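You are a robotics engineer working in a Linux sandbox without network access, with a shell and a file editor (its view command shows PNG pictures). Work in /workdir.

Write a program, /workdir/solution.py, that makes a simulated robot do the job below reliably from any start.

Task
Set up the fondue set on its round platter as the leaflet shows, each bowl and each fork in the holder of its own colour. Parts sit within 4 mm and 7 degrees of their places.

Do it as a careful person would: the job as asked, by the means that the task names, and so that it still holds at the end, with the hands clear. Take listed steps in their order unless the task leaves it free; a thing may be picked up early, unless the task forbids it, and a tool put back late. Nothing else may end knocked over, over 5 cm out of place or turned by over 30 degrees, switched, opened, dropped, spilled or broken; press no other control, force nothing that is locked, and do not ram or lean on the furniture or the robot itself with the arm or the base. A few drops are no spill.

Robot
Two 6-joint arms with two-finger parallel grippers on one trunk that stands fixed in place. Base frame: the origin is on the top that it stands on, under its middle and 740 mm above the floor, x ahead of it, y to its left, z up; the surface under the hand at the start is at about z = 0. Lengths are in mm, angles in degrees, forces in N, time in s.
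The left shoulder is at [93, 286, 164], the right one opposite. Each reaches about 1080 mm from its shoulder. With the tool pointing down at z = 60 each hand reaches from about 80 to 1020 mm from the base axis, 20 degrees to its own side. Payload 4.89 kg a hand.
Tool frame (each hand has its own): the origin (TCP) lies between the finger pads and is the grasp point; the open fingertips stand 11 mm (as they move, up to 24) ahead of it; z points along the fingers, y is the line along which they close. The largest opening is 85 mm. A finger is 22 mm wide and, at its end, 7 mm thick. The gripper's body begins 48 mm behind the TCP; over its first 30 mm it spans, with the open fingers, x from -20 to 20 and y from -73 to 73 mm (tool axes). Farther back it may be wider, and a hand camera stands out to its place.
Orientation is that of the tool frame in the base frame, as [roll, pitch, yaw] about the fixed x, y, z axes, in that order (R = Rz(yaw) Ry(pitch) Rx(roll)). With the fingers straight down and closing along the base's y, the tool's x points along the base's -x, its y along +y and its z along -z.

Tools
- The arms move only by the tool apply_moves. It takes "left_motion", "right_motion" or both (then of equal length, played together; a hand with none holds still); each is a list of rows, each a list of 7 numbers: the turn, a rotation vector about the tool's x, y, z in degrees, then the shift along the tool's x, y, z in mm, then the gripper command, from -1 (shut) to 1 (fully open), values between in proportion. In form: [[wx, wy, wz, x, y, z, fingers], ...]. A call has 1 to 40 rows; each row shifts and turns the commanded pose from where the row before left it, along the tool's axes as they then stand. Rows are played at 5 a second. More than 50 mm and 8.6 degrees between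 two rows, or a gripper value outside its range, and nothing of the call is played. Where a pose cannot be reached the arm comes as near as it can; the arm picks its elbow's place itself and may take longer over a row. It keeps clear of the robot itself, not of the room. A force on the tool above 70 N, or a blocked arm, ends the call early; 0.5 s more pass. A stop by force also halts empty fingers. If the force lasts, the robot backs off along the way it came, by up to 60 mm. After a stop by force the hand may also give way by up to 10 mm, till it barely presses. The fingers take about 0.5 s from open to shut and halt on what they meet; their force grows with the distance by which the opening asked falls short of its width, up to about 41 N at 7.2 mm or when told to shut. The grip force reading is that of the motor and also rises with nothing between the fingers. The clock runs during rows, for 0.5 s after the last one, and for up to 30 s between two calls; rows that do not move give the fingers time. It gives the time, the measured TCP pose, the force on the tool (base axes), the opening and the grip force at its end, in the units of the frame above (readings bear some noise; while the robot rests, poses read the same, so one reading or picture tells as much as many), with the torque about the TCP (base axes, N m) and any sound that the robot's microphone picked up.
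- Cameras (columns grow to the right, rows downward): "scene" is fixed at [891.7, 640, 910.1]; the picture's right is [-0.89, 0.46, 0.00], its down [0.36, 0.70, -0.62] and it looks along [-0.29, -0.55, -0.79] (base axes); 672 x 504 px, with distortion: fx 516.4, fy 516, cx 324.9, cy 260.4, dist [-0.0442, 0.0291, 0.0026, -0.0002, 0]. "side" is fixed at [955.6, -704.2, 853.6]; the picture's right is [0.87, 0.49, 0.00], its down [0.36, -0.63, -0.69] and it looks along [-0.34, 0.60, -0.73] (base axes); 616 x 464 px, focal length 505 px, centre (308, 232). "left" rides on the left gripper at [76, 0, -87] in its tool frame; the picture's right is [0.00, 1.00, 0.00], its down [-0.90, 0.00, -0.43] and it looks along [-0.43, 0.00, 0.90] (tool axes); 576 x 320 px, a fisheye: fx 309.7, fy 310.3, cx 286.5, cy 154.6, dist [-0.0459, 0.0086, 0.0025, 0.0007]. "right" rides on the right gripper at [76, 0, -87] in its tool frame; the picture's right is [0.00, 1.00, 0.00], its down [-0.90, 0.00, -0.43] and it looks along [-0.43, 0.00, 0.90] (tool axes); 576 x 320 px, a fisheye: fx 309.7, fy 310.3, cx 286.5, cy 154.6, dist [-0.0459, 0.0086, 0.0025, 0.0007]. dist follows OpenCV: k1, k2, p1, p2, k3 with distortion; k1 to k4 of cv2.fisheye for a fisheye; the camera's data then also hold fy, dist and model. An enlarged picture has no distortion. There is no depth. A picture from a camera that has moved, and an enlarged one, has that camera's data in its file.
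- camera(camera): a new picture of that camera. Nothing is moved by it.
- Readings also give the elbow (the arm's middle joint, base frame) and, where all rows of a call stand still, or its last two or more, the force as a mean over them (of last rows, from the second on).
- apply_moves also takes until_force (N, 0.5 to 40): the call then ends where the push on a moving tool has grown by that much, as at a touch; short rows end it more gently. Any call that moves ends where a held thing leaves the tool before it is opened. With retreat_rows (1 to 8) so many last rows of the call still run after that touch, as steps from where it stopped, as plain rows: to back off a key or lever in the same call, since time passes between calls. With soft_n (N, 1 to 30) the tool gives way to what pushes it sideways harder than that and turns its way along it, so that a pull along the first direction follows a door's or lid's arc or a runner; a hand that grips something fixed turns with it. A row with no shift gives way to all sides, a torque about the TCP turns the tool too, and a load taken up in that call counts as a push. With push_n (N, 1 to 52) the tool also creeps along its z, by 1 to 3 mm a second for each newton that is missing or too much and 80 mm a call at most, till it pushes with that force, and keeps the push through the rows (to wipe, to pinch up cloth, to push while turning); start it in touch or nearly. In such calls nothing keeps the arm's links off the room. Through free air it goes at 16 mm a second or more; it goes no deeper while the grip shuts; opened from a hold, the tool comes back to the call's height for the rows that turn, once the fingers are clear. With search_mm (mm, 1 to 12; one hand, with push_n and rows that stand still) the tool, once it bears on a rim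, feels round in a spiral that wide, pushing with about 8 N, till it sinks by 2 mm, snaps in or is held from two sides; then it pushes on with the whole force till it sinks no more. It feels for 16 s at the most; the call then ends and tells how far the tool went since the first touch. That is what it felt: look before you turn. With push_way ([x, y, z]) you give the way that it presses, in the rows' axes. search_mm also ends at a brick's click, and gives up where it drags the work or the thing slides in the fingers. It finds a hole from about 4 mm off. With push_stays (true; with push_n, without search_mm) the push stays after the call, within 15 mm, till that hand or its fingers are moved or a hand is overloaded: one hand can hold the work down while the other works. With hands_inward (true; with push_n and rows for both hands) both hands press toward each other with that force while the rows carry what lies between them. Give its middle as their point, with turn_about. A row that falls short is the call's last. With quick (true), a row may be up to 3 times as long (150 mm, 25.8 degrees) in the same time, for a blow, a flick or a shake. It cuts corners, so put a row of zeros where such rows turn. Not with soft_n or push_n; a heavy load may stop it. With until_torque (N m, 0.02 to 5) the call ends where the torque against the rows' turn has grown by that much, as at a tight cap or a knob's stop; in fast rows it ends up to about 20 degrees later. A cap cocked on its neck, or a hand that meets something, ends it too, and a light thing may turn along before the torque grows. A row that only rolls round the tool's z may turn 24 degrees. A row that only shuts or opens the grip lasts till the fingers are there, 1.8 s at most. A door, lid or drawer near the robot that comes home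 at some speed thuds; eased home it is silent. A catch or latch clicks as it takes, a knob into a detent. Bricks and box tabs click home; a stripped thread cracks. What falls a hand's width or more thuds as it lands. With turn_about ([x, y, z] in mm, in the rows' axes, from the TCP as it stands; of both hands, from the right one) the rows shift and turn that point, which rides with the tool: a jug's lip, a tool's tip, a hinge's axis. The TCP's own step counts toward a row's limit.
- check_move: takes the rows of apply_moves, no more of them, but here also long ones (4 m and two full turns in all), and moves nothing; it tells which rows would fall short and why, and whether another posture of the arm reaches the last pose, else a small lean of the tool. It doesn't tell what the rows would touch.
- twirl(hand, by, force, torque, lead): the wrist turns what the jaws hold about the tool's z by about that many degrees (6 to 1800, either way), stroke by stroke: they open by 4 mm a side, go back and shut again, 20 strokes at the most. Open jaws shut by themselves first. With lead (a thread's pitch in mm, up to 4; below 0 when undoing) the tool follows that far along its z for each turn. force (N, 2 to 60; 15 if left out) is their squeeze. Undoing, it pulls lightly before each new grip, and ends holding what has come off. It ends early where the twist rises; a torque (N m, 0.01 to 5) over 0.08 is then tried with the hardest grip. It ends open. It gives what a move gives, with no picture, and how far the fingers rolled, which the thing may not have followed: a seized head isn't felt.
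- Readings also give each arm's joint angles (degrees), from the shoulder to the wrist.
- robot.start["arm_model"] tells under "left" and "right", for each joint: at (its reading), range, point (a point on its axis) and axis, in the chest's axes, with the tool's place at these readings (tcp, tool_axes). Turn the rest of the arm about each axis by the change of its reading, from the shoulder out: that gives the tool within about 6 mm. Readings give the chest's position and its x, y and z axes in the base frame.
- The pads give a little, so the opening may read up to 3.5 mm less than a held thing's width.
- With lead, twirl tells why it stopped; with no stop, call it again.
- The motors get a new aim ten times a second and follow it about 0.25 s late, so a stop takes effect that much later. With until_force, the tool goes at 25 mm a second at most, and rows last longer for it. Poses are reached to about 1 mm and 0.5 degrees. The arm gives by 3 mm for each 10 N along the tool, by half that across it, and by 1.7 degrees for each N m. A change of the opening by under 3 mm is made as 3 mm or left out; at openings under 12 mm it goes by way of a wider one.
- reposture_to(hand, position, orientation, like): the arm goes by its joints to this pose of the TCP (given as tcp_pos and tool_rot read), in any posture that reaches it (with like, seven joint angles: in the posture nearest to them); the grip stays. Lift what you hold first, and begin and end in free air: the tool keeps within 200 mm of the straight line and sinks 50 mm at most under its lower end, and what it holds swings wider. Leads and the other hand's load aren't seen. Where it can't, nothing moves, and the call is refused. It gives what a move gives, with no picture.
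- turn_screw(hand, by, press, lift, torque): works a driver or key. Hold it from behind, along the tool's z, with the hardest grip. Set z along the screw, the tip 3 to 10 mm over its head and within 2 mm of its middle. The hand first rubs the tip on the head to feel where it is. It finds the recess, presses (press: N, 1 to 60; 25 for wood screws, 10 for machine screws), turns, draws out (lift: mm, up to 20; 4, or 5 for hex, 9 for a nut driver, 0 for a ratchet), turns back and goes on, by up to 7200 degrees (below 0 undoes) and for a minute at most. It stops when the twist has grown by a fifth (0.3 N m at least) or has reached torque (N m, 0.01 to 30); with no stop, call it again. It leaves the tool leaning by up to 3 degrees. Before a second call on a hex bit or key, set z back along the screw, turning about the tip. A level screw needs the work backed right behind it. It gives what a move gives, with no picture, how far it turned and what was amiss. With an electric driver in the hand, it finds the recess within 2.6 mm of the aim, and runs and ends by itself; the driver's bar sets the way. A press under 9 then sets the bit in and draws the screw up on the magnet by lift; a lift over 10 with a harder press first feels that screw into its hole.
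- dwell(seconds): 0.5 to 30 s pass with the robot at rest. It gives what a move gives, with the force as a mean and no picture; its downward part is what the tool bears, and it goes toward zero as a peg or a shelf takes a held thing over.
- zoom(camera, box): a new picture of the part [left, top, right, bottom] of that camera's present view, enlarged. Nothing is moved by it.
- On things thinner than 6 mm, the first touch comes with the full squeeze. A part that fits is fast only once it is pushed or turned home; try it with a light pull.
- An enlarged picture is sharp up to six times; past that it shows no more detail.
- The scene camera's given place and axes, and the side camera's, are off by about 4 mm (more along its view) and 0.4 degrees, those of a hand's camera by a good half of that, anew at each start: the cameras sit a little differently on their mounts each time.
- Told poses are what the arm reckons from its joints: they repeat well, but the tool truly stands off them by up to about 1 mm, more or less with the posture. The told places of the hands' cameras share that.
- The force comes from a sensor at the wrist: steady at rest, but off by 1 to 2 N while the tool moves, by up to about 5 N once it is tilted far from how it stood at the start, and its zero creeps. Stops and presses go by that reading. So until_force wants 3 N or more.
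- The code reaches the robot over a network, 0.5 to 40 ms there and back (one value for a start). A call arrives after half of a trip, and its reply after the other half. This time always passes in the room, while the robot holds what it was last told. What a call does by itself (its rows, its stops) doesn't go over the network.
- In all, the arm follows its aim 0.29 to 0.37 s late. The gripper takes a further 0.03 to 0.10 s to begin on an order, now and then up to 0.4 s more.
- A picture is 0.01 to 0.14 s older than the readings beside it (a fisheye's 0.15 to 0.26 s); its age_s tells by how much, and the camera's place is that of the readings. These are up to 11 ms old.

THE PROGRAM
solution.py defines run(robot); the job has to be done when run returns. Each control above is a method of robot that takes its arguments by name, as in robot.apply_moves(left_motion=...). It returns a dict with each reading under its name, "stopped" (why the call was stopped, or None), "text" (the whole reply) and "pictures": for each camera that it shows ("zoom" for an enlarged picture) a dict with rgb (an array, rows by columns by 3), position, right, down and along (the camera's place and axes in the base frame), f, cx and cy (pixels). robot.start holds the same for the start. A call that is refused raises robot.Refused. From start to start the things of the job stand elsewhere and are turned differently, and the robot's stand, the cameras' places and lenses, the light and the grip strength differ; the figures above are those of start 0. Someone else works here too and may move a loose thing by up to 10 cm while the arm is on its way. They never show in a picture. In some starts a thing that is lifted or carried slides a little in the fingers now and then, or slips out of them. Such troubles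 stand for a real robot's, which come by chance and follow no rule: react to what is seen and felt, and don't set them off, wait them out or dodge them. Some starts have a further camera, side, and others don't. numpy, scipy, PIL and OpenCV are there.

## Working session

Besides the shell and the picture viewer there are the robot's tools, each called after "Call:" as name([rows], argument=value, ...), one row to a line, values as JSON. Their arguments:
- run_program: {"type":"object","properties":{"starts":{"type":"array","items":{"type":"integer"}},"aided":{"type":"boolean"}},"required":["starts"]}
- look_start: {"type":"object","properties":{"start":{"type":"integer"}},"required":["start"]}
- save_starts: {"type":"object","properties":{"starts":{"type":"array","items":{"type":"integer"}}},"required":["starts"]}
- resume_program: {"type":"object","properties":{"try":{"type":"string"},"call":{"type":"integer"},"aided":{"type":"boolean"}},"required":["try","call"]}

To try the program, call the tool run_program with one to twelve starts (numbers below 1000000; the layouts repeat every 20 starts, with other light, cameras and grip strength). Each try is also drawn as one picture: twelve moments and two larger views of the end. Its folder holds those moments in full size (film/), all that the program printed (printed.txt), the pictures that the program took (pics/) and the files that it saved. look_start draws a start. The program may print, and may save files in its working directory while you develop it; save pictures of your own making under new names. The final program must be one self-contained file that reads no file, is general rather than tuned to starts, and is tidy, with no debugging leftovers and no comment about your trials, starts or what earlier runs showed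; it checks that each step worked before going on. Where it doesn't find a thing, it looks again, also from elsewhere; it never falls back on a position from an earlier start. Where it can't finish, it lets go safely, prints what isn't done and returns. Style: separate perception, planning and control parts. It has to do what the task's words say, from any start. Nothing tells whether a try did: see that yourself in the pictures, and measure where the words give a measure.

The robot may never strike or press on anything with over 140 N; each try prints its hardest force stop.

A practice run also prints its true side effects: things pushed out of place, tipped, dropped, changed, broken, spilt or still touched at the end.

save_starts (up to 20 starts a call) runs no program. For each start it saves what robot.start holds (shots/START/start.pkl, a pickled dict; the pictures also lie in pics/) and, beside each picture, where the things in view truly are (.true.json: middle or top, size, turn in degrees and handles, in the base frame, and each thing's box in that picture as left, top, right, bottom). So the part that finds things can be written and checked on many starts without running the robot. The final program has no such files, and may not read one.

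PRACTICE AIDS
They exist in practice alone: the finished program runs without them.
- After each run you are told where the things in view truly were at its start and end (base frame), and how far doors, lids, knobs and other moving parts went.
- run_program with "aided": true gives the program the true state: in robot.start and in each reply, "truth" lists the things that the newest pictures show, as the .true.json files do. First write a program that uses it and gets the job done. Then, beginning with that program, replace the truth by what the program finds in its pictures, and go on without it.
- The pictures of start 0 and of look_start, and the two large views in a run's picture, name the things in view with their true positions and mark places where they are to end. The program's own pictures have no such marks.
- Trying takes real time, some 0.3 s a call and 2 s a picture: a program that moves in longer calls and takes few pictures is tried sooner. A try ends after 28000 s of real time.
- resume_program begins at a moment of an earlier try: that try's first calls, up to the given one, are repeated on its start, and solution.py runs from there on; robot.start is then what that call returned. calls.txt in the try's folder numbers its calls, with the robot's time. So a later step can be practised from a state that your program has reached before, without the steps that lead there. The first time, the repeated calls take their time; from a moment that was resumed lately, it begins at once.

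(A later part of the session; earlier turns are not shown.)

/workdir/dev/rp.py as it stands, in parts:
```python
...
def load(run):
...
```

```bash
cd /workdir && cat src/4_planning.py src/5_control.py
```

```text
# =============================================================================
# Planning: room for the hand, grips and ways
# =============================================================================

def bearing(base, pose):
    """The direction in which an arm reaches out to this pose."""
    x, y = pose[:2, 3] - base
    return np.degrees(np.arctan2(y, x))


def wrist_turn(base, pose):
    """The tool's heading against the arm's; the wrist cannot pass through a half turn."""
    return wrap(heading(pose) - bearing(base, pose))


def way_between(base, start, goal, stride, swing):
    """Poses along the straight line to the goal, turning the way that the wrist allows."""
    first, last = (bearing(base, pose) + wrist_turn(base, pose) for pose in (start, goal))
    lean = turn(z=-first) @ frame(axes=start[:3, :3])
    change = rotation_vector(inv(lean) @ turn(z=-last) @ goal)
    offset = goal[:3, 3] - start[:3, 3]
    count = max(1, int(np.ceil(max(norm(offset) / stride, (abs(last - first) + norm(change)) / swing))))
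    return [frame(start[:3, 3] + t * offset) @ turn(z=first + t * (last - first)) @ lean @ turn(*t * change)
            for t in np.arange(1, count + 1) / count]


def camera_at(x, y, z, yaw=0.0, pitch=CAMERA_PITCH):
    """The tool pose that puts the hand's camera at this place; by default it looks straight down."""
    return shift(x, y, z) @ turn(z=yaw) @ DOWN @ turn(y=pitch) @ frame(-CAMERA_PLACE)


def wrist(base, tool):
    """The arm's last two joints behind the tool, their common axis, and the reach left over."""
    centre = carry(tool, (0, 0, -242))
    x, y = centre[:2] - base
    side = np.sign(base[1])
    angle = np.arctan2(y, x) + side * np.arcsin(133 / max(np.hypot(x, y), 134))
    ahead, across = np.array([np.cos(angle), np.sin(angle), 0]), np.array([-np.sin(angle), np.cos(angle), 0])
    outward = np.cross(tool[:3, 2], across)
    joint = centre - 100 * outward / max(norm(outward), 1e-6)
    spare = 820 - np.hypot((joint[:2] - base) @ ahead[:2], joint[2] - 164)
    return centre, joint, side * across, spare


def within_reach(base, tool):
    return wrist(base, tool)[3] > 12 and abs(wrist_turn(base, tool)) < 148


def box_points(low, high, spacing):
    grid = np.stack(np.meshgrid(*(segment(a, b, spacing) for a, b in zip(low, high))), -1).reshape(-1, 3)
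    faces = (grid == low) | (grid == high)
    return grid[faces[:, 2] & (grid[:, 2] > low[2]) | faces[:, :2].all(1)]


@lru_cache(maxsize=None)
def hand_points(opening):
    return np.concatenate([box_points(low, high, 4 if high[2] > -45 else 8)
                           for low, high in hand_boxes(min(opening, WIDEST))])


WRIST_BALL = np.concatenate([revolve(48 * np.sin(a), -48 * np.cos(a), 18) for a in np.linspace(0, 1.6, 5)])


def arm_points(base, tool, opening):
    """Points on the underside of the hand and the wrist."""
    centre, joint, across, _ = wrist(base, tool)
    spine = np.vstack([segment(centre, joint, 30), segment(joint - 20 * across, joint + 150 * across, 30)])
    return np.vstack([carry(tool, hand_points(round(opening))), (spine[:, None] + WRIST_BALL).reshape(-1, 3)])


class Terrain:
    """The height of everything on the table, grown by several margins."""
    CELL, LOW, SIZE = 2.0, np.array([0.0, -900.0]), np.array([550, 900])
    PENALTIES = {1: 1000.0, 4: 30.0, 8: 8.0, 14: 2.0}
    TRAVEL = 22

    def __init__(self, points):
        heights = np.full(self.SIZE, -100, np.float32)
        np.maximum.at(heights, self._cells(points), points[:, 2])
        self.levels = {}
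        for margin in (*self.PENALTIES, self.TRAVEL):
            size = 2 * int(margin / self.CELL) + 1
            disc = cv2.getStructuringElement(cv2.MORPH_ELLIPSE, (size, size))
            self.levels[margin] = cv2.dilate(heights, disc) + margin

    def _cells(self, points):
        return tuple(np.clip((points[:, :2] - self.LOW) / self.CELL, 0, self.SIZE - 1).astype(int).T)

    def crowding(self, points):
        """A cost for coming near things; 1000 or more for touching them or the table."""
        cells = self._cells(points)
        counts = [(self.levels[margin][cells] > points[:, 2]).sum() for margin in self.PENALTIES]
        return (sum(penalty * (1 + count / 100) for penalty, count in zip(self.PENALTIES.values(), counts) if count)
                + 1000 * (points[:, 2].min() < 0.5))

    def lift(self, points, margin=TRAVEL):
        """How much higher the points have to be to pass over everything."""
        floor = np.maximum(self.levels[margin][self._cells(points)], MAT_TOP + margin)
        return max(0.0, float((floor - points[:, 2]).max()))


def route(terrain, base, start, goal, opening, load=np.zeros((0, 3))):
    """Poses that lead up from the start, over or round what is in the way, and down to the goal."""
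    def profile(corners):
        poses = [start] + [pose for a, b in zip(corners, corners[1:]) for pose in way_between(base, a, b, 20, 7)]
        lifts = [terrain.lift(np.vstack([arm_points(base, pose, opening), carry(pose, load)])) for pose in poses]
        need = np.pad([pose[2, 3] for pose in poses] + np.array(lifts), 1, "edge")
        need = np.max([need[:-2], need[1:-1], need[2:]], axis=0)
        need = np.minimum(np.maximum.accumulate(need), np.maximum.accumulate(need[::-1])[::-1])
        poses = [shift(z=z - pose[2, 3]) @ pose for z, pose in zip(need, poses)]
        short = max(0.0, 10 - min(wrist(base, pose)[3] for pose in poses))
        return 20 * len(poses) + 3 * need.max() + 100 * short, short, poses

    ways = [profile([start, goal])]
    if ways[0][1] or max(pose[2, 3] for pose in ways[0][2]) > max(start[2, 3], goal[2, 3]) + 110:
        line = way_between(base, start, goal, 20, 7)
        along = np.arctan2(*(goal - start)[1::-1, 3])
        for share, aside in product((0.3, 0.55, 0.8), (-200, -130, -70, 70, 130, 200)):
            via = shift(-aside * np.sin(along), aside * np.cos(along)) @ line[int(share * len(line))]
            ways.append(profile([start, via, goal]))
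    poses = min(ways, key=lambda way: way[0])[2]
    return [poses[0], *poses, poses[-1], goal]


def grips(kind):
    """The tool poses, in the part's frame, by which it can be held, with a cost for each."""
    reach = finger_reach(kind.width)
    if kind.wall:
        return [(polar(kind.wall, spot, kind.tips + reach) @ turn(z=side) @ DOWN, 0.0)
                for spot, side in product(kind.spots, (90, 270))]
    leans = (0, -10, 10, -20, 20, -30, 30) if kind.height > 30 else (0,)
    return [(turn(z=spot) @ shift(z=kind.tips + 8) @ DOWN @ turn(y=lean) @ shift(z=8 - reach), (lean / 7) ** 2)
            for spot, lean in product(kind.spots, leans)]


def posture_cost(terrain, base, tool, opening, rise):
    if not (within_reach(base, tool) and within_reach(base, shift(z=rise) @ tool)):
        return np.inf
    return terrain.crowding(arm_points(base, tool, opening)) + (wrist_turn(base, tool) / 120) ** 2


def choose_spin(terrain, base, kind, seat, held):
    """The turn about its axis in which a held part is best set down, and its cost."""
    spins = np.arange(0, 360, kind.period or 15)
    costs = [posture_cost(terrain, base, seat @ turn(z=spin) @ inv(held), kind.width + RELEASE, kind.depth + HOVER)
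             for spin in spins]
    return spins[np.argmin(costs)], min(costs)


def choose_grip(source, target, base, kind, pose, seat):
    """The grip that leaves the hand most room both where the part lies and where it goes."""
    picks = [(cost + 60 * (pose @ grip)[2, 1] ** 2 * 10
              + posture_cost(source, base, pose @ grip, kind.width + APPROACH, 80), index, grip)
             for index, (grip, cost) in enumerate(grips(kind))]
    best_cost, best = 1000.0, None
    for cost, _, grip in sorted(picks)[:40]:
        if cost < best_cost:
            cost += choose_spin(target, base, kind, seat, inv(grip))[1]
            if cost < best_cost:
                best_cost, best = cost, grip
    return best, best_cost


APPROACH, RELEASE, HOVER = 16.0, 8.0, 18.0


# =============================================================================
# Control: moving a hand, feeling with it, taking pictures
# =============================================================================

class Mishap(Exception):
    """A step did not go as planned."""


class Arm:
    """One arm with its gripper and camera. All moves start from the measured pose."""

    def __init__(self, robot, side):
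        self.robot, self.side = robot, side
        self.reading = robot.start
        self.sign = 1 if side == "left" else -1
        self.base = np.array(robot.start["arm_model"][side]["point"][0][:2], float)
        self.asked, self.parked, self.white = WIDEST, False, (200, 200, 200)
        picture = robot.start["pictures"][side]
        self.lens = picture
        self.told_mount = self.mount = inv(self.pose) @ camera_pose(picture)

    def _read(self, name):
        return np.array(self.reading[f"{self.side}_{name}"], float)

    @property
    def pose(self):
        axes = Rotation.from_euler("xyz", self._read("tool_rot"), degrees=True).as_matrix()
        return frame(self._read("tcp_pos"), axes)

    @property
    def opening(self):
        return float(self._read("grip_width"))

    @property
    def force(self):
        return self._read("force")

    def _play(self, steps, **options):
        """Plays steps (turn and shift); returns why they were stopped, if they were."""
        command = float(np.clip(2 * self.asked / WIDEST - 1, -1, 1))
        rows = [[float(value) for value in step] + [command] for step in steps]
        for first in range(0, len(rows), 40):
            motion = {f"{self.side}_motion": rows[first:first + 40]}
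            try:
                self.reading = self.robot.apply_moves(**motion, **options)
            except self.robot.Refused as refusal:
                raise Mishap(f"a move was refused: {refusal}") from refusal
            if self.reading["stopped"]:
                return self.reading["stopped"]
        return None

    def _steps(self, goals, stride, swing):
        steps, now = [], self.pose
        for goal in goals:
            for pose in way_between(self.base, now, goal, stride, swing):
                step = inv(now) @ pose
                steps.append([*rotation_vector(step), *step[:3, 3]])
                now = pose
        return steps

    def move(self, *goals, stride=30.0, swing=8.0, rest=2):
        """Goes through free air by way of these poses."""
        stop = self._play(self._steps(goals, stride, swing) + [np.zeros(6)] * rest)
        miss = norm(self.pose[:3, 3] - goals[-1][:3, 3])
        if stop or miss > 15:
            raise Mishap(f"the {self.side} hand fell short by {miss:.0f} mm ({stop})")

    def feel(self, goal, force, stride):
        """Goes toward the goal until something pushes back; tells whether it did."""
        return bool(self._play(self._steps([goal], stride, 2.0), until_force=force))

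    def probe(self, force, radius):
        """Presses down and feels round in a spiral for a hole."""
        way = [float(value) for value in -self.pose[2, :3]]
        self._play([np.zeros(6)] * 10, push_n=force, search_mm=radius, push_way=way)

    def rest(self, rows=3):
        self._play([np.zeros(6)] * rows)

    def set_fingers(self, opening, rows=3):
        self.asked = float(np.clip(opening, 0, WIDEST))
        self.rest(rows)

    def look(self, points=None):
        """An enlarged picture that takes in these points, or the middle of the view."""
        height, width = self.lens["rgb"].shape[:2]
        low, high = np.array([(width - height) / 2, 0]), np.array([(width + height) / 2, height])
        if points is not None:
            local = carry(inv(self.pose @ self.mount), points)
            aside = norm(local[:, :2], axis=1, keepdims=True) + 1e-6
            angle = np.arctan2(aside, local[:, 2:])
            pixels = local[:, :2] / aside * self.lens["f"] * angle * (1 + self.lens["dist"][0] * angle ** 2)
            pixels = np.clip(pixels + [self.lens["cx"], self.lens["cy"]], [60, 0], [width - 60, height])
            size = np.clip(np.ptp(pixels, axis=0).max(), 96, [width - 120, height])
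            low = np.clip((pixels.min(0) + pixels.max(0) - size) / 2, 0, [width, height] - size)
            high = low + size
        picture = self.robot.zoom(camera=self.side, box=[int(v) for v in (*low, *high)])["pictures"]["zoom"]
        return View(picture, camera_pose(picture) @ inv(self.told_mount), self.mount, self.opening, self.white)
```

```bash
cd /workdir && cat src/6_job.py; cat dev/wrap.py; cat dev/rp.py; cat dev/ed.py
```

```text
# =============================================================================
# The job
# =============================================================================

@dataclass(eq=False)
class Part:
    """A part of the set. Its seat is given in the platter's frame, and so is its pose once it is fitted."""
    sort: str
    seat: np.ndarray
    colour: str = ""
    holder: "Part" = None
    pose: np.ndarray = None
    fitted: bool = False

    @property
    def name(self):
        return f"{self.colour} {self.sort}".strip()

    @property
    def kind(self):
        return KINDS[self.sort]

    @property
    def paint(self):
        return [(colour or self.colour, r, z) for colour, r, z in self.kind.paint]


def parts_list(ring_colours, tube_colours):
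    """The parts in the leaflet's order."""
    cup = Part("cup", shift(z=PLATTER_TOP))
    trivet = Part("trivet", shift(z=104))
    pan = Part("pan", shift(z=108), holder=trivet)
    return ([cup, Part("tin", shift(z=26), holder=cup), Part("crown", shift(z=50), holder=cup)]
            + [Part("leg", at @ shift(z=1)) for at in SOCKET_PLACES] + [trivet]
            + [Part("bowl", at, colour) for at, colour in zip(RING_PLACES, ring_colours)]
            + [pan, Part("guard", shift(z=173), holder=pan)]
            + [Part("fork", at, colour) for at, colour in zip(TUBE_PLACES, tube_colours)])


def holder_colours(views, platter, places, r, z):
    shares = [[painted(views, [(colour, r, z)], platter @ at) for colour in COLOURS] for at in places]
    return [COLOURS[index] for index in linear_sum_assignment(shares, maximize=True)[1]]


STANDS = {"leg": Solid([(0, 0), (11, 0), (11, 12), (0, 12)]), "fork": Solid([(0, 0), (14, 0), (14, 70), (0, 70)])}


class Scene:
    """What is known of the table."""

    def __init__(self):
        self.platter, self.parts, self.fixtures = None, [], [np.zeros((0, 3))]

    def pose_of(self, part):
        return self.platter @ part.pose if part.fitted else part.pose

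    def seat_of(self, part):
        """The part's seat, centred on the part that carries it."""
        offset = part.holder.pose[:2, 3] if part.holder else (0, 0)
        return self.platter @ shift(*offset) @ part.seat

    def assembly(self):
        """The platter with the parts fitted so far, as one model."""
        return PLATTER + [each for part in self.parts if part.fitted and part.sort != "fork"
                          for each in placed(part.kind.model, part.pose)]

    def solids(self, *without):
        known = [(PLATTER, self.platter)] if self.platter is not None else []
        known += [(part.kind.model, self.pose_of(part)) for part in self.parts
                  if part.pose is not None and part not in without]
        return [each for model, pose in known for each in placed(model, pose)]

    def terrain(self, *without):
        return Terrain(np.vstack([carry(at, solid.skin) for solid, at in self.solids(*without)] + self.fixtures))

    def is_vacant(self, place, part):
        """Whether a loose part may stand at this place on the table."""
        taken = [(self.platter, PLATTER_RADIUS)] + [(self.pose_of(other), other.kind.radius) for other in self.parts
                                                    if other.pose is not None and other is not part]
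        return all(norm(place - pose[:2, 3]) > radius + part.kind.radius / 2 for pose, radius in taken)


def surroundings(kind, pose, margin):
    """Points that enclose a part, to aim a picture at."""
    reach = kind.radius * (1.25 if kind.period else 1) + margin
    return carry(pose, np.vstack([revolve(reach, z, reach / 2) for z in (0, kind.height)]))


class Job:
    SURVEY = ((520, 410, 20), (400, 410, 25), (400, 150, 25), (520, 150, 20), (630, 150, 12), (630, 410, 12))

    def __init__(self, robot):
        self.arms = [Arm(robot, side) for side in ("left", "right")]
        self.scene = Scene()

    # ---- getting about

    def park(self, arm):
        if not arm.parked:
            arm.move(shift(z=max(0, 330 - arm.pose[2, 3])) @ arm.pose, rest=0)
            arm.move(camera_at(450, 480 * arm.sign, 470), rest=0)
            arm.parked = True

    def take_turn(self, arm):
        for other in self.arms:
            if other is not arm:
                self.park(other)
        arm.parked = False

    def travel(self, arm, goal, terrain, load=np.zeros((0, 3))):
        arm.move(*route(terrain, arm.base, arm.pose, goal, max(arm.opening, arm.asked), load))

    def clear_of(self, arm, tool, terrain, opening):
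        return shift(z=terrain.lift(arm_points(arm.base, tool, opening), 14)) @ tool

    # ---- looking round

    def survey(self):
        scene, views = self.scene, {}
        for arm in self.arms:
            self.take_turn(arm)
            views[arm] = []
            for x, y, pitch in self.SURVEY:
                arm.move(camera_at(x, y * arm.sign, 470, pitch=pitch))
                views[arm].append(arm.look())
            arm.white = white_of(views[arm])
        everything = [view for arm in self.arms for view in views[arm]]
        overview = Overview(everything, (230, -620), (820, 620))
        scene.platter = find_platter(overview)
        if scene.platter is None:
            raise Mishap("the platter was not found")
        for arm in self.arms:
            close = self.calibrate(arm)
            for view in views[arm]:
                view.mount, view.white = arm.mount, arm.white
        scene.parts = parts_list(holder_colours(close, scene.platter, RING_PLACES, 27.2, 6),
                                 holder_colours(close, scene.platter, TUBE_PLACES, 8.7, 60))
        leaflet = find_leaflet(everything, scene.platter)
        if leaflet:
            a, b, c, d = carry(leaflet.pose, LEAFLET_CORNERS)
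            scene.fixtures += [segment(start, end, 1.5) for start, end in zip(segment(a, d, 3), segment(b, c, 3))]
        overview = Overview(everything, (230, -620), (820, 620))
        for part in sorted(scene.parts, key=lambda part: (part.sort == "cup", -part.kind.radius)):
            fits = find_parts(overview, part.kind, part.paint, lambda place: scene.is_vacant(place, part))
            if fits and fits[0].score > 0.2 and fits[0].paint > 0.4:
                part.pose = fits[0].pose
                trace("found", part.name, pt(part.pose), fits[0].score, fits[0].paint)
                if part.sort in STANDS:
                    stand = STANDS[part.sort]
                    scene.fixtures.append(stand.skin + [*carry(part.pose, (0, 0, stand.height / 2))[:2], MAT_TOP])

    def calibrate(self, arm):
        """Finds where the hand's camera really sits, from views of the platter with the hand turned."""
        self.take_turn(arm)
        x, y = self.scene.platter[:2, 3]
        for height in (260, 280):
            views = []
            for tool in [camera_at(x - 40, y, height + 160, pitch=18)] + [
                    shift(x, y, height) @ turn(z=yaw) @ DOWN @ shift(50, aside)
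                    for yaw, aside in ((-90, 0), (0, -90), (0, 90), (90, 0))]:
                arm.move(tool)
                views.append(arm.look())
            solved = hand_eye(views, self.scene.platter)
            if solved:
                arm.mount, self.scene.platter = solved
                trace("calibrated", arm.side, pt(solved[0]), pt(solved[1]))
                return views
        raise Mishap(f"the {arm.side} camera could not be calibrated")

    # ---- one part

    def arm_for(self, part):
        return min(self.arms, key=lambda arm: norm(self.scene.pose_of(part)[:2, 3] - arm.base))

    def plan_grip(self, arm, part):
        scene = self.scene
        grip, cost = choose_grip(scene.terrain(part), scene.terrain(part, part.holder), arm.base,
                                 part.kind, part.pose, scene.seat_of(part))
        if grip is None:
            raise Mishap("there is no room to take hold of it")
        trace("grip", part.name, pt(part.pose @ grip @ DOWN), cost)
        return grip

    def inspect(self, arm, part, grip):
        """Looks at a loose part from the side and from over its grip; ends hovering there."""
        kind, terrain = part.kind, self.scene.terrain()
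        gap = kind.height - kind.tips + 20 + 0.5 * kind.radius
        hover = self.clear_of(arm, part.pose @ shift(z=gap) @ grip, terrain, arm.asked)
        drop = carry(hover, CAMERA_PLACE)[2] - carry(part.pose, (0, 0, kind.height))[2] + 40
        middle = carry(inv(hover), part.pose[:3, 3])[1]
        sides = [self.clear_of(arm, shift(z=40) @ hover @ shift(-15, middle + side * 0.45 * drop), terrain, arm.asked)
                 for side in (-1, 1)]
        aside = min(sides, key=lambda pose: pose[2, 3] + 0.1 * norm(pose[:2, 3] - arm.base)
                    + 1000 * (not within_reach(arm.base, pose)))
        views = []
        for tool in (aside, hover):
            self.travel(arm, tool, terrain)
            views.append(arm.look(surroundings(kind, part.pose, 12)))
        pivot, spin = (0, 0, kind.paint[-1][2]), 8 if kind.period else 0
        lean = 20 if kind.radius < 30 and kind.rims else 6
        found = fit(views, kind.model, part.pose, (8, 8, 8, lean, lean, spin), self.scene.solids(part), pivot, count=9000)
        trace("inspect", part.name, pt(found.pose), np.array(found.scores) * 100, painted(views, part.paint, found.pose))
        if tilt(found.pose) < 3 and part.sort != "fork":
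            level = shift(*carry(found.pose, pivot)) @ turn(z=heading(found.pose)) @ frame(np.negative(pivot))
            found = fit(views, kind.model, level, (1.5, 1.5, 2, 0, 0, spin / 4), self.scene.solids(part), pivot, count=500)
            trace("  level", pt(found.pose), np.array(found.scores) * 100)
        if len(found.scores) < 2 or min(found.scores) < 0.2:
            raise Mishap("it is not where it was seen")
        return found.pose

    def pick(self, arm, part):
        """Takes the part up; returns its pose in the tool frame."""
        kind = part.kind
        arm.asked = min(WIDEST, kind.width + APPROACH)
        for _ in range(3):
            grip, expected = self.plan_grip(arm, part), part.pose
            part.pose = self.inspect(arm, part, grip)
            change = inv(expected) @ part.pose
            if norm(carry(change, grip[:3, 3]) - grip[:3, 3]) < 7 and tilt(change) < 6:
                break
        tool = part.pose @ grip
        arm.move(part.pose @ shift(z=kind.height - kind.tips + 6) @ grip)
        touched = arm.feel(tool, 6, 5)
        arm.rest()
        trace("at grip", touched, (inv(tool) @ arm.pose)[:3, 3], arm.force)
        if touched and norm(arm.pose[:3, 3] - tool[:3, 3]) > 3:
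            raise Mishap("the fingers met something on the way down")
        held = inv(arm.pose) @ part.pose
        arm.set_fingers(kind.width - 12, 4)
        trace("closed", arm.opening, arm.force)
        if abs(arm.opening - kind.width + 1) > 3.5:
            raise Mishap("the fingers did not close on it")
        rise = kind.depth + 18 if part.sort in STANDS else 20
        arm.move(part.pose @ shift(z=rise) @ inv(held), stride=10)
        trace("lifted", arm.opening, arm.force)
        return held

    def see_held(self, views, part, held):
        """The part's pose in the fingers, which it may have slid in."""
        kind, tool = part.kind, views[0].tool
        pivot = carry(inv(held), (0, 0, 12))
        still, slid = (fit(views, kind.model, tool @ held, spread, pivot=pivot, axes=tool)
                       for spread in ((1.2, 0.8, 1.5, 2 if kind.wall else 0.5, 1, 1.5 * bool(kind.wall)),
                                      (6, 1, 14, 4 if kind.wall else 1, 12, 3 * bool(kind.wall))))
        for found in (still, slid):
            change = inv(tool) @ found.pose @ inv(held)
            trace("  held", change[:3, 3], rotation_vector(change), found.score)
        return inv(tool) @ (slid if slid.score > still.score + 0.04 else still).pose

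    def see_platter(self, views, others=()):
        found = fit(views, self.scene.assembly(), self.scene.platter, (6, 6, 3, 0, 0, 3), others)
        trace("  platter", pt(found.pose), np.array(found.scores) * 100)
        if found.score < 0.2:
            raise Mishap("the platter is not where it was seen")
        self.scene.platter = found.pose

    def seat(self, arm, part, held):
        scene, kind = self.scene, part.kind
        spin, cost = choose_spin(scene.terrain(part, part.holder), arm.base, kind, scene.seat_of(part), held)

        def tool(height):
            return shift(z=kind.fall + height) @ scene.seat_of(part) @ turn(z=spin) @ inv(held)

        trace("seat", pt(tool(0) @ DOWN), cost)
        load = carry(held, np.vstack([carry(at, solid.skin[::7]) for solid, at in kind.model]))
        self.travel(arm, tool(kind.depth + HOVER), scene.terrain(part), load)
        trace("hover", arm.opening, arm.force)
        if abs(arm.opening - kind.width + 1) > 3.5:
            raise Mishap("it slipped out of the fingers")
        near = np.vstack([surroundings(kind, arm.pose @ held, 10), surroundings(kind, scene.seat_of(part), 10)])
        views = [arm.look(), arm.look(near)]
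        held = self.see_held(views[::-1], part, held)
        self.see_platter(views, placed(kind.model, views[1].tool @ held))
        arm.move(tool(kind.depth + 4), stride=10)
        trace("above", (inv(tool(kind.depth + 4)) @ arm.pose)[:3, 3], arm.force)
        touched = arm.feel(tool(0 if kind.fall else -4), 5, 1.5 if kind.depth < 20 else 4)
        local = inv(scene.seat_of(part)) @ arm.pose @ held
        trace("touch", touched, pt(local), arm.force)
        arm.set_fingers(kind.width + RELEASE)
        trace("open", pt(inv(scene.seat_of(part)) @ arm.pose @ held), arm.force)
        part.pose, part.fitted = inv(scene.platter) @ scene.seat_of(part) @ turn(z=spin), True
        arm.move(shift(z=kind.height - kind.tips + 25 + 0.5 * kind.radius) @ arm.pose, stride=15)

    def verify(self, arm, part):
        scene, kind = self.scene, part.kind
        arm.set_fingers(WIDEST)
        views = [arm.look(), arm.look(surroundings(kind, scene.pose_of(part), 14))]
        part.fitted = False
        local, part.pose = part.pose, None
        self.see_platter(views, placed(kind.model, scene.platter @ local))
        pivot, spin = (0, 0, 0 if part.sort == "fork" else kind.paint[-1][2]), 5 if kind.period else 0
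        lean = 8 if part.sort == "fork" else 0
        seated, free = (fit(views[1:], kind.model, scene.platter @ local, spread, scene.solids(), pivot)
                        for spread in ((2.5, 2.5, 1, lean, lean, spin), (6, 6, 9, 12, 12, spin)))
        for found in (seated, free):
            trace("  verify", pt(inv(scene.platter @ local) @ found.pose), found.score, painted(views[1:], part.paint, found.pose))
        part.pose, part.fitted = inv(scene.platter) @ seated.pose, True

    def install(self, part):
        arm = self.arm_for(part)
        self.take_turn(arm)
        held = self.pick(arm, part)
        self.seat(arm, part, held)
        self.verify(arm, part)

    def run(self):
        self.survey()
        parts = self.scene.parts
        parts[-5:] = sorted(parts[-5:], key=lambda part: self.scene.seat_of(part)[1, 3])
        for part in parts:
            self.install(part)
        for arm in self.arms:
            self.park(arm)


def run(robot):
    Job(robot).run()


# ---- development wrapper (records every call) ----
import pickle as _pk, traceback as _tb, time as _time
class _Rec:
    def __init__(s, robot):
        s._r = robot; s.start = robot.start; s.Refused = robot.Refused; s._f = open('calls.pkl', 'wb'); s.n = 0; s.t = 0
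        s._put('start', {}, robot.start)
    def _put(s, name, kw, rep):
        rep = dict(rep)
        if 'pictures' in rep: rep['pictures'] = {k: dict(v, rgb=cv2.imencode('.png', np.asarray(v['rgb']))[1]) for k, v in rep['pictures'].items()}
        _pk.dump((name, kw, rep), s._f); s._f.flush()
    def __getattr__(s, name):
        def call(**kw):
            rep = getattr(s._r, name)(**kw); s.n += 1; s.t = rep.get('time', s.t); s._put(name, kw, rep); return rep
        return call
_REC = [None]
def trace(*a):
    np.set_printoptions(precision=1, suppress=True, linewidth=200)
    print(f'[{_REC[0].n} t{_REC[0].t:.0f}]', *[round(float(x), 2) if isinstance(x, (float, np.floating)) else x for x in a], file=_LOG, flush=True)
def pt(T): return '(%.1f %.1f %.1f h%.1f t%.1f)' % (*T[:3, 3], heading(T), tilt(T))
_run = run
def run(robot):
    global _LOG
    _LOG = open('trace.txt', 'w')
    _REC[0] = _Rec(robot); t0 = _time.process_time()
    try: _run(_REC[0])
    except Exception: _tb.print_exc(); _tb.print_exc(file=_LOG)
    print('calls', _REC[0].n, 'sim', _REC[0].t, 'cpu', round(_time.process_time() - t0))
# offline helpers: loads src into this namespace, reads recorded runs, draws overlays
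import glob,pickle,sys,time
_fs=sorted(glob.glob('/workdir/src/[1-6]*.py'))
for _f in _fs: exec(compile(open(_f).read(),_f,'exec'))
np.set_printoptions(precision=2,suppress=True,linewidth=200)
def trace(*a): print(*[round(float(x),2) if isinstance(x,(float,np.floating)) else x for x in a])
def pt(T): return '(%.1f %.1f %.1f h%.1f t%.1f)' % (*T[:3, 3], heading(T), tilt(T))
def load(run):
    d=glob.glob(f'/workdir/runs/{run}*')[0] if not run.startswith('/') else run
    f=open(glob.glob(d+'/**/calls.pkl',recursive=True)[0],'rb'); out=[]
    while True:
        try: n,kw,rep=pickle.load(f)
        except Exception: break
        for p in rep.get('pictures',{}).values(): p['rgb']=cv2.imdecode(p['rgb'],1)
        out.append((n,kw,rep))
    return out
class Fake:
    class Refused(Exception): pass
    def __init__(s,calls): s.start=calls[0][2]; s.calls=calls; s.n=0
    def __getattr__(s,name):
        def call(**kw):
            s.n+=1
            if s.n>=len(s.calls) or s.calls[s.n][0]!=name: raise SystemExit(f'diverged at {s.n}')
            return s.calls[s.n][2]
        return call
def views(calls):
    arms={h:Arm(Fake(calls),h) for h in('left','right')}; V={}
    for i,(n,kw,rep) in enumerate(calls):
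        if n=='apply_moves':
            for h in arms:
                if h+'_motion' in kw: arms[h].reading=rep
        if n=='zoom':
            p=rep['pictures']['zoom']; a=arms.get(kw['camera'])
            V[i]=View(p,camera_pose(p)@inv(a.told_mount),a.mount,a.opening) if a else View(p,camera_pose(p),np.eye(4)); V[i].side=kw['camera']
    return V
def draw(v,items=(),tag='',mask=False):
    im=v.rgb.copy()
    if mask: im[v.free<.5]//=2; im[v.free<.5]+=np.uint8([0,0,90])
    for m,T in items:
        o=Outline(v,m,T)
        if len(o.points):
            for u in o.pixels(T[None])[0]: cv2.circle(im,(int(u[0]*16),int(u[1]*16)),14,(0,255,255),-1,cv2.LINE_AA,4)
    cv2.putText(im,str(tag),(3,16),0,.55,(255,255,0),2); return im
def sheet(ims,cols=4,sz=400,out='/workdir/v/a.png'):
    L=[]
    for im in ims:
        k=sz/max(im.shape[:2]); im=cv2.resize(im,None,fx=k,fy=k,interpolation=cv2.INTER_AREA); c=np.zeros((sz,sz,3),np.uint8); c[:im.shape[0],:im.shape[1]]=im[:sz,:sz]; L.append(c)
    while len(L)%cols: L.append(np.zeros_like(L[0]))
    cv2.imwrite(out,np.vstack([np.hstack(L[i:i+cols]) for i in range(0,len(L),cols)])[...,::-1])
def replay(run,until=None):
    """replays the job on a recording; returns job, views (all looks in order, with .n), calls"""
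    C=load(run); rb=Fake(C); job=Job(rb); V={}
    old=Arm.look
    def look(s,*a,**k):
        v=old(s,*a,**k); v.n=rb.n; v.side=s.side; V[rb.n]=v; return v
    Arm.look=look
    try: (getattr(job,until) if until else job.run)()
    except (SystemExit,Exception) as e: print('replay ended:',repr(e))
    Arm.look=old
    return job,V,C
def cal_views(run):
    """views with calibrated mounts and white, without replaying the job"""
    C=load(run); V=views(C); ks=[k for k in V if V[k].side!='scene']; S=[V[k] for k in ks[:12]]
    pl=find_platter(Overview(S,(230,-620),(820,620))); P={}
    for h,a,b in(('left',0,12),('right',6,17)):
        m,P[h]=hand_eye([V[k] for k in ks[b:b+5]],pl); w=white_of(S[a:a+6])
        for v in V.values():
            if v.side==h: v.mount=m; v.white=w
    return V,P,C
def sub(f,*pairs):
    import glob
    f=glob.glob(f'/workdir/src/{f}_*.py')[0]; s=open(f).read()
    for a,b in zip(pairs[::2],pairs[1::2]):
        assert s.count(a)==1,(s.count(a),a); s=s.replace(a,b)
    open(f,'w').write(s)
def between(f,a,b,new):
    import glob
    f=glob.glob(f'/workdir/src/{f}_*.py')[0]; s=open(f).read(); assert s.count(a)==1,(s.count(a),a); i=s.index(a); j=s.index(b,i) if b else len(s)
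    open(f,'w').write(s[:i]+new+s[j:])
```

View /workdir/start0/pics/000_scene.png

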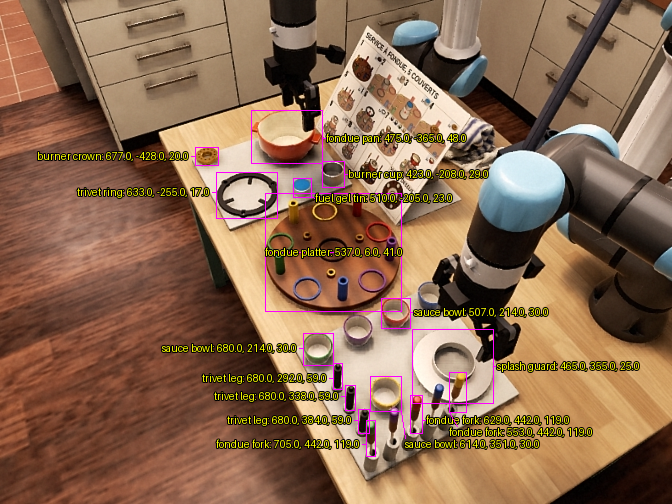

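```bash
cd /workdir && ls runs v dev; cat runs/011_start0/trace.txt | cut -c1-130 | sed 's/^\[\([0-9]*\) t[0-9]*\]/\1/'; ls runs/011_start0; cat runs/011_start0/printed.txt | tail -5
```

```text
dev:
cal0.pkl
cal9.pkl
cal_left.pkl
cal_right.pkl
core.py
e1.py
e2.py
e3.py
e4.py
e5.py
ed.py
j1.py
leafv.pkl
m1.py
m2.py
m3.py
m4.py
m5.py
m6.py
mlog.py
rp.py
wrap.py
xlib.py

runs:
002_start0
003_start0
004_start0
005_start0
006_start0
007_start0
008_start12
008_start3
008_start6
008_start9
009_start12
009_start3
009_start9
010_start0
011_start0
012_start0

v:
a.png
b.png
c.png
d.png
40 calibrated left (76.4 2.7 -86.6 h90.2 t25.6) (537.2 6.8 0.0 h-1.0 t0.0)
52 calibrated right (75.5 1.2 -83.4 h90.0 t25.7) (537.6 6.4 0.0 h-0.9 t0.0)
52 found guard (465.1 355.7 10.7 h0.0 t0.0) 0.37 1.0
52 found trivet (636.4 -254.7 11.8 h0.2 t0.0) 0.54 0.99
52 found pan (476.1 -364.8 11.4 h-1.4 t0.0) 0.53 0.93
52 found crown (678.5 -427.9 12.5 h0.0 t0.0) 0.54 0.93
52 found red bowl (507.6 215.1 12.4 h0.0 t0.0) 0.51 0.96
52 found yellow bowl (614.3 352.1 11.7 h0.0 t0.0) 0.53 0.97
52 found green bowl (680.3 215.2 12.7 h0.0 t0.0) 0.51 0.94
52 found blue bowl (420.4 215.1 12.8 h0.0 t0.0) 0.53 0.96
52 found purple bowl (593.4 215.1 12.7 h-0.0 t0.0) 0.51 0.96
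52 found tin (514.2 -203.4 9.4 h0.3 t10.0) 0.42 0.83
52 found leg (680.4 292.9 12.5 h0.0 t0.0) 0.64 1.0
52 found leg (680.4 338.8 12.2 h0.0 t0.0) 0.6 1.0
52 found leg (680.6 384.9 12.1 h0.0 t0.0) 0.59 1.0
52 found green fork (698.4 444.0 9.2 h-0.0 t4.4) 0.35 0.98
52 found blue fork (582.8 443.2 11.2 h-0.0 t4.7) 0.32 0.99
52 found purple fork (661.6 441.7 11.8 h0.0 t3.8) 0.29 0.99
52 found red fork (624.7 443.0 11.8 h-0.0 t3.5) 0.38 0.99
52 found yellow fork (543.5 442.6 11.8 h0.0 t5.0) 0.35 0.99
52 found cup (424.0 -207.8 12.5 h0.0 t0.0) 0.34 0.99
52 grip cup (424.0 -207.8 43.5 h60.0 t0.0) 13.36
56 inspect cup (424.3 -208.4 11.6 h-0.0 t0.1) [44.2 47.8] 0.95
56   level (424.3 -208.4 11.5 h-0.0 t0.0) [44.3 48. ]
59 at grip False [-0.4 -0.7  0.2] [0.  0.1 0.7]
60 closed 55.9 [-0.3  0.1  1. ]
61 lifted 55.9 [-0.5  0.2 -0.9]
61 seat (538.4 6.4 52.8 h59.1 t0.2) 13.36
62 hover 55.9 [-0.5  0.1  0. ]
64   held [-0.6 -1.3  0.2] [ 0.1 -0.2 -0. ] 0.45
64   held [-0.1 -1.3 -1. ] [ 0.1 -1.  -0. ] 0.46
64   platter (537.2 5.6 -0.1 h-0.9 t0.0) [46.  45.7]
65 above [ 0.3 -0.2  0.7] [-0.4  0.4 -0.2]
66 touch True (0.5 0.3 -0.2 h0.0 t0.3) [ 0.1 -0.1  1.4]
67 open (0.5 0.3 -0.2 h0.0 t0.3) [-0.8 -0.1  1.1]
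71   platter (537.3 5.8 -0.4 h-0.9 t0.0) [42.4 45.7]
71   verify (0.2 -1.0 0.1 h-0.0 t0.0) 0.55 0.93
71   verify (0.1 -1.2 0.4 h0.0 t0.2) 0.55 0.93
71 grip tin (509.2 -205.4 39.8 h29.9 t10.0) 3.03
75 inspect tin (511.8 -205.1 10.8 h-0.0 t0.2) [72.5 67.1] 0.99
75   level (511.7 -205.1 10.9 h-0.0 t0.0) [72.6 67.1]
75 grip tin (511.7 -205.1 41.7 h30.0 t0.0) 2.65
79 inspect tin (510.9 -205.2 11.0 h-0.0 t1.1) [73.  59.4] 0.99
79   level (511.3 -205.3 11.0 h-0.0 t0.0) [72.4 56.8]
82 at grip False [ 0.1 -0.3 -0.7] [-0.2 -0.1  0.6]
83 closed 45.1 [-0.5  0.1  0.8]
84 lifted 45.1 [-0.6  0.3 -1.2]
84 seat (537.5 4.5 79.1 h29.0 t0.2) 2.65
85 hover 45.1 [-0.7 -0.7  0.4]
87   held [-0.5 -0.7 -0.4] [ 0.1 -0.3  0. ] 0.62
87   held [-0.6 -0.7 -0.1] [ 0.1 -0.7  0. ] 0.63
87   platter (537.2 6.1 -0.0 h-0.9 t0.0) [42.7 49.3]
88 above [ 0.1 -0.1 -0.4] [-0.4  0.4  0.5]
89 touch False (0.4 0.0 21.8 h0.3 t0.2) [-0.3 -0.4  0.5]
90 open (0.5 0.0 21.7 h0.3 t0.2) [-0.6 -0.3  0.5]
94   platter (537.3 6.3 -0.2 h-0.8 t0.0) [44.2 50.1]
94   verify (-0.7 0.1 -0.2 h0.0 t0.0) 0.71 0.98
94   verify (0.6 1.1 -2.8 h0.0 t1.5) 0.75 0.98
94 grip crown (678.5 -427.9 38.5 h0.0 t0.0) 2.24
98 inspect crown (678.2 -428.0 11.9 h0.0 t0.9) [75.2 70.1] 0.99
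98   level (678.0 -428.2 11.8 h0.0 t0.0) [75.1 71.8]
101 at grip False [-0.1  0.3  0.3] [-0.6 -0.1  0.5]
102 closed 56.2 [-0.3  0.3  0.8]
103 lifted 56.2 [-0.4 -0.2 -1. ]
103 seat (537.4 5.6 75.6 h44.2 t0.2) 2.24
104 hover 56.2 [-0.6 -0.4 -0.1]
106   held [ 0.4 -0.4  0.2] [ 0.  -0.2  0. ] 0.54
106   held [ 0.3 -0.4  0.6] [ 0.1 -0.8  0. ] 0.55
106   platter (537.1 5.9 -0.1 h-0.8 t0.0) [42.8 47. ]
107 above [ 0.1  0.  -0. ] [-0.3  0.   0.6]
108 touch True (0.3 0.3 4.8 h45.3 t0.1) [-0.1 -0.2  0.4]
109 open (0.3 0.3 4.8 h45.3 t0.1) [-0.4 -0.5  0.6]
113   platter (537.5 5.8 -0.2 h-0.8 t0.0) [42.8 52.6]
113   verify (0.7 -0.4 0.2 h0.0 t0.0) 0.47 0.98
113   verify (-0.1 -0.6 1.7 h0.1 t5.2) 0.68 0.98
115 grip leg (680.4 292.9 79.1 h-60.0 t0.0) 0.16
119 inspect leg (680.3 292.9 13.3 h-0.0 t0.1) [65.8 67.8] 1.0
119   level (680.2 293.0 13.3 h-0.0 t0.0) [65.7 67.5]
122 at grip False [0.1 0.  1. ] [-0.5  0.   0.7]
123 closed 14.1 [ 0.1 -0.2  1.1]
124 lifted 14.1 [-0.6 -0.4 -0.9]
124 seat (469.4 6.8 88.4 h-46.0 t0.1) 0.0
125 hover 14.1 [-0.2 -0.2 -0.8]
127   held [-0.1  0.8  0.3] [ 0.  -0.3 -0. ] 0.41
127   held [-0.7  0.8  0.9] [ 0.  -0.1 -0. ] 0.41
127   platter (537.0 6.6 -0.0 h-1.0 t0.0) [42.8 44.3]
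128 above [ 0.3 -0.2 -0.1] [-0.3 -0.2 -0.4]
129 touch True (0.1 -0.2 0.1 h-165.3 t0.2) [ 0.1 -0.4  1.1]
130 open (1.1 -0.7 0.1 h-165.3 t0.2) [-0.1 -0.6  0.5]
134   platter (537.2 6.8 -0.1 h-1.0 t0.0) [41.4 48.8]
134   verify (-0.4 0.2 -0.1 h0.0 t0.0) 0.67 0.99
134   verify (-0.4 0.1 -0.1 h0.0 t0.1) 0.67 0.99
134 grip leg (680.4 338.8 78.8 h60.0 t0.0) 0.32
138 inspect leg (680.4 339.0 12.2 h-0.0 t0.0) [62.9 68.5] 1.0
138   level (680.4 339.0 12.2 h-0.0 t0.0) [62.8 68.4]
141 at grip False [-0.3 -0.4  0.3] [-0.6 -0.3  0.5]
142 closed 14.1 [-0.4 -0.5  1.1]
143 lifted 14.1 [-0.4 -0.1 -0.7]
143 seat (570.0 -53.2 89.2 h-46.1 t0.1) 0.0
144 hover 14.1 [-0.6 -0.1  0. ]
146   held [0.5 0.4 0.8] [-0.   0.1 -0. ] 0.36
146   held [0.3 0.4 1.1] [-0.   0.3  0. ] 0.36
146   platter (537.4 6.9 -0.2 h-1.0 t0.0) [42. 44.]
147 above [-0.2  0.2 -0.3] [ 0.1  0.1 -0.5]
148 touch True (0.4 0.3 -0.4 h-45.0 t0.0) [-0.2  0.1  1. ]
149 open (0.4 0.3 -0.4 h-45.0 t0.0) [-0.5  0.2  0.7]
153   platter (537.4 7.2 -0.4 h-1.1 t0.0) [46.  56.3]
153   verify (-0.2 -0.1 0.0 h-0.0 t0.0) 0.66 0.99
153   verify (-0.2 -0.2 0.5 h0.0 t0.1) 0.66 0.99
153 grip leg (680.6 382.0 78.5 h90.0 t10.0) 4.89
157 inspect leg (680.7 384.7 13.0 h0.0 t0.2) [61.3 61.7] 1.0
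157   level (680.7 384.5 12.9 h0.0 t0.0) [61.2 61.4]
160 at grip False [-0.1 -0.1  0.3] [-0.6 -0.9  0.6]
161 closed 14.1 [-0.7 -0.4  0.8]
162 lifted 14.1 [-0.2 -0.7 -1.1]
162 seat (571.8 68.1 88.7 h-76.0 t10.1) 0.12
163 hover 14.1 [-0.5  0.7 -0.4]
165   held [0.2 0.7 0.2] [-0.2  0.1  0. ] 0.38
165   held [1.1 0.7 1.7] [-0.3 -1.5  0. ] 0.39
165   platter (537.3 6.8 -0.3 h-1.0 t0.0) [39.4 37.1]
166 above [ 0.1 -0.2 -0.3] [-0.6  0.5 -0.2]
167 touch True (-0.2 -0.3 0.2 h134.9 t0.1) [-0.5 -0.1  1.1]
168 open (-0.2 -0.3 0.2 h134.9 t0.1) [-0.6  0.3  0.4]
172   platter (537.4 6.4 0.0 h-1.0 t0.0) [41. 40.]
172   verify (0.1 -0.6 -0.1 h-0.0 t0.0) 0.67 0.99
172   verify (0.2 -0.3 -0.2 h0.0 t0.2) 0.67 0.99
174 grip trivet (636.6 -321.2 37.9 h0.2 t0.0) 0.11
178 inspect trivet (635.9 -255.0 10.5 h-0.6 t0.9) [43.6 42.1] 0.99
178   level (636.0 -255.0 11.2 h0.1 t0.0) [41.4 41.1]
181 at grip False [-0.  -0.3 -0.6] [-0.7 -0.4  0.8]
182 closed 2.2 [-0.4 -0.1  0.5]
Traceback (most recent call last):
  File "solution.py", line 1331, in run
    try: _run(_REC[0])
         ~~~~^^^^^^^^^
  File "solution.py", line 1304, in run
    Job(robot).run()
    ~~~~~~~~~~~~~~^^
  File "solution.py", line 1298, in run
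    self.install(part)
    ~~~~~~~~~~~~^^^^^^
  File "solution.py", line 1289, in install
    held = self.pick(arm, part)
  File "solution.py", line 1219, in pick
    raise Mishap("the fingers did not close on it")
<run_path>.Mishap: the fingers did not close on it
calls.pkl
calls.txt
film
film.png
pics
printed.txt
solution.py
trace.txt
    held = self.pick(arm, part)
  File "solution.py", line 1219, in pick
    raise Mishap("the fingers did not close on it")
<run_path>.Mishap: the fingers did not close on it
calls 182 sim 348.8 cpu 63
```

```bash
cd /workdir && cat tr.py; python3 - <<'E'
import json,glob
for s in (0,1,2,3,5,9):
    f=glob.glob(f'shots/{s}/pics/*scene*.true.json')[0]
    d=json.load(open(f))
    d=d if isinstance(d,list) else d.get('things',d)
    print(s)
    for t in d: print('  ',{k:v for k,v in t.items() if k not in('box',)})
    if s>=1: break
E
```

```text
import json,glob,pickle
for s in range(20):
    th={}
    for f in glob.glob(f'shots/{s}/pics/*.true.json'):
        for t in json.load(open(f))['things']:
            th[(t['name'],tuple(t['centre']))]=t
    d=pickle.load(open(f'shots/{s}/start.pkl','rb'))
    print(s,list(d['pictures']),d['left_tcp_pos'],d['left_tool_rot'],d['right_tcp_pos'],d['right_tool_rot'],d['chest position'],d['pictures']['scene']['position'])
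    print('   ','; '.join(f"{k[0].split()[-1]} {[int(x) for x in k[1]]} y{t['yaw']:.0f}"+(f" t{t['tilt']}" if t['tilt'] else '') for k,t in sorted(th.items())))
0
   {'name': 'fondue platter', 'centre': [537.0, 6.0, 41.0], 'size': [300.0, 300.0, 82.0], 'yaw': 89.0, 'tilt': 0, 'foot_top_z': [0.0, 82.0]}
   {'name': 'burner cup', 'centre': [423.0, -208.0, 29.0], 'size': [56.0, 56.0, 34.0], 'yaw': 90.0, 'tilt': 0, 'foot_top_z': [12.0, 46.0]}
   {'name': 'fuel gel tin', 'centre': [510.0, -205.0, 23.0], 'size': [46.0, 46.0, 21.0], 'yaw': 90.0, 'tilt': 0, 'foot_top_z': [12.0, 33.0]}
   {'name': 'burner crown', 'centre': [677.0, -428.0, 20.0], 'size': [58.0, 55.0, 16.0], 'yaw': 150.0, 'tilt': 0, 'foot_top_z': [12.0, 28.0]}
   {'name': 'trivet leg', 'centre': [680.0, 292.0, 59.0], 'size': [14.0, 14.0, 92.0], 'yaw': 90.0, 'tilt': 0, 'foot_top_z': [13.0, 105.0]}
   {'name': 'trivet leg', 'centre': [680.0, 338.0, 59.0], 'size': [14.0, 14.0, 92.0], 'yaw': 90.0, 'tilt': 0, 'foot_top_z': [13.0, 105.0]}
   {'name': 'trivet leg', 'centre': [680.0, 384.0, 59.0], 'size': [14.0, 14.0, 92.0], 'yaw': 90.0, 'tilt': 0, 'foot_top_z': [13.0, 105.0]}
   {'name': 'trivet ring', 'centre': [633.0, -255.0, 17.0], 'size': [148.0, 152.0, 9.0], 'yaw': 90.0, 'tilt': 0, 'foot_top_z': [12.0, 21.0]}
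   {'name': 'fondue pan', 'centre': [475.0, -365.0, 48.0], 'size': [184.0, 144.0, 72.0], 'yaw': 135.0, 'tilt': 0, 'foot_top_z': [12.0, 84.0]}
   {'name': 'splash guard', 'centre': [465.0, 355.0, 25.0], 'size': [152.0, 148.0, 26.0], 'yaw': 90.0, 'tilt': 0, 'foot_top_z': [12.0, 38.0]}
   {'name': 'sauce bowl', 'centre': [507.0, 214.0, 30.0], 'size': [56.0, 53.0, 35.0], 'yaw': 90.0, 'tilt': 0, 'foot_top_z': [12.0, 47.0]}
   {'name': 'fondue fork', 'centre': [629.0, 442.0, 119.0], 'size': [13.0, 13.0, 215.0], 'yaw': 90.0, 'tilt': 5, 'foot_top_z': [12.0, 227.0]}
   {'name': 'sauce bowl', 'centre': [614.0, 351.0, 30.0], 'size': [56.0, 53.0, 35.0], 'yaw': -41.0, 'tilt': 0, 'foot_top_z': [12.0, 47.0]}
   {'name': 'fondue fork', 'centre': [553.0, 442.0, 119.0], 'size': [13.0, 13.0, 215.0], 'yaw': 90.0, 'tilt': 5, 'foot_top_z': [12.0, 227.0]}
   {'name': 'sauce bowl', 'centre': [680.0, 214.0, 30.0], 'size': [56.0, 53.0, 35.0], 'yaw': 90.0, 'tilt': 0, 'foot_top_z': [12.0, 47.0]}
   {'name': 'fondue fork', 'centre': [705.0, 442.0, 119.0], 'size': [13.0, 13.0, 215.0], 'yaw': 90.0, 'tilt': 5, 'foot_top_z': [12.0, 227.0]}
1
   {'name': 'fondue platter', 'centre': [530.0, 5.0, 41.0], 'size': [300.0, 300.0, 82.0], 'yaw': 90.0, 'tilt': 0, 'foot_top_z': [0.0, 82.0]}
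   {'name': 'burner cup', 'centre': [423.0, -208.0, 29.0], 'size': [56.0, 56.0, 34.0], 'yaw': 90.0, 'tilt': 0, 'foot_top_z': [12.0, 46.0]}
   {'name': 'fuel gel tin', 'centre': [510.0, -205.0, 23.0], 'size': [46.0, 46.0, 21.0], 'yaw': 90.0, 'tilt': 0, 'foot_top_z': [12.0, 33.0]}
   {'name': 'burner crown', 'centre': [675.0, -410.0, 20.0], 'size': [58.0, 55.0, 16.0], 'yaw': 90.0, 'tilt': 0, 'foot_top_z': [12.0, 28.0]}
   {'name': 'trivet leg', 'centre': [680.0, 292.0, 59.0], 'size': [14.0, 14.0, 92.0], 'yaw': 90.0, 'tilt': 0, 'foot_top_z': [13.0, 105.0]}
   {'name': 'trivet leg', 'centre': [680.0, 338.0, 59.0], 'size': [14.0, 14.0, 92.0], 'yaw': 90.0, 'tilt': 0, 'foot_top_z': [13.0, 105.0]}
   {'name': 'trivet leg', 'centre': [680.0, 384.0, 59.0], 'size': [14.0, 14.0, 92.0], 'yaw': 90.0, 'tilt': 0, 'foot_top_z': [13.0, 105.0]}
   {'name': 'trivet ring', 'centre': [633.0, -255.0, 17.0], 'size': [148.0, 152.0, 9.0], 'yaw': 90.0, 'tilt': 0, 'foot_top_z': [12.0, 21.0]}
   {'name': 'fondue pan', 'centre': [475.0, -365.0, 48.0], 'size': [184.0, 144.0, 72.0], 'yaw': 135.0, 'tilt': 0, 'foot_top_z': [12.0, 84.0]}
   {'name': 'splash guard', 'centre': [465.0, 355.0, 25.0], 'size': [152.0, 148.0, 26.0], 'yaw': 90.0, 'tilt': 0, 'foot_top_z': [12.0, 38.0]}
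   {'name': 'sauce bowl', 'centre': [507.0, 214.0, 30.0], 'size': [56.0, 53.0, 35.0], 'yaw': 90.0, 'tilt': 0, 'foot_top_z': [12.0, 47.0]}
   {'name': 'fondue fork', 'centre': [629.0, 442.0, 119.0], 'size': [13.0, 13.0, 215.0], 'yaw': 90.0, 'tilt': 5, 'foot_top_z': [12.0, 227.0]}
   {'name': 'sauce bowl', 'centre': [596.0, 383.0, 30.0], 'size': [56.0, 53.0, 35.0], 'yaw': -7.0, 'tilt': 0, 'foot_top_z': [12.0, 47.0]}
   {'name': 'fondue fork', 'centre': [553.0, 442.0, 119.0], 'size': [13.0, 13.0, 215.0], 'yaw': 90.0, 'tilt': 5, 'foot_top_z': [12.0, 227.0]}
   {'name': 'sauce bowl', 'centre': [680.0, 214.0, 30.0], 'size': [56.0, 53.0, 35.0], 'yaw': 90.0, 'tilt': 0, 'foot_top_z': [12.0, 47.0]}
   {'name': 'fondue fork', 'centre': [705.0, 442.0, 119.0], 'size': [13.0, 13.0, 215.0], 'yaw': 90.0, 'tilt': 5, 'foot_top_z': [12.0, 227.0]}
```

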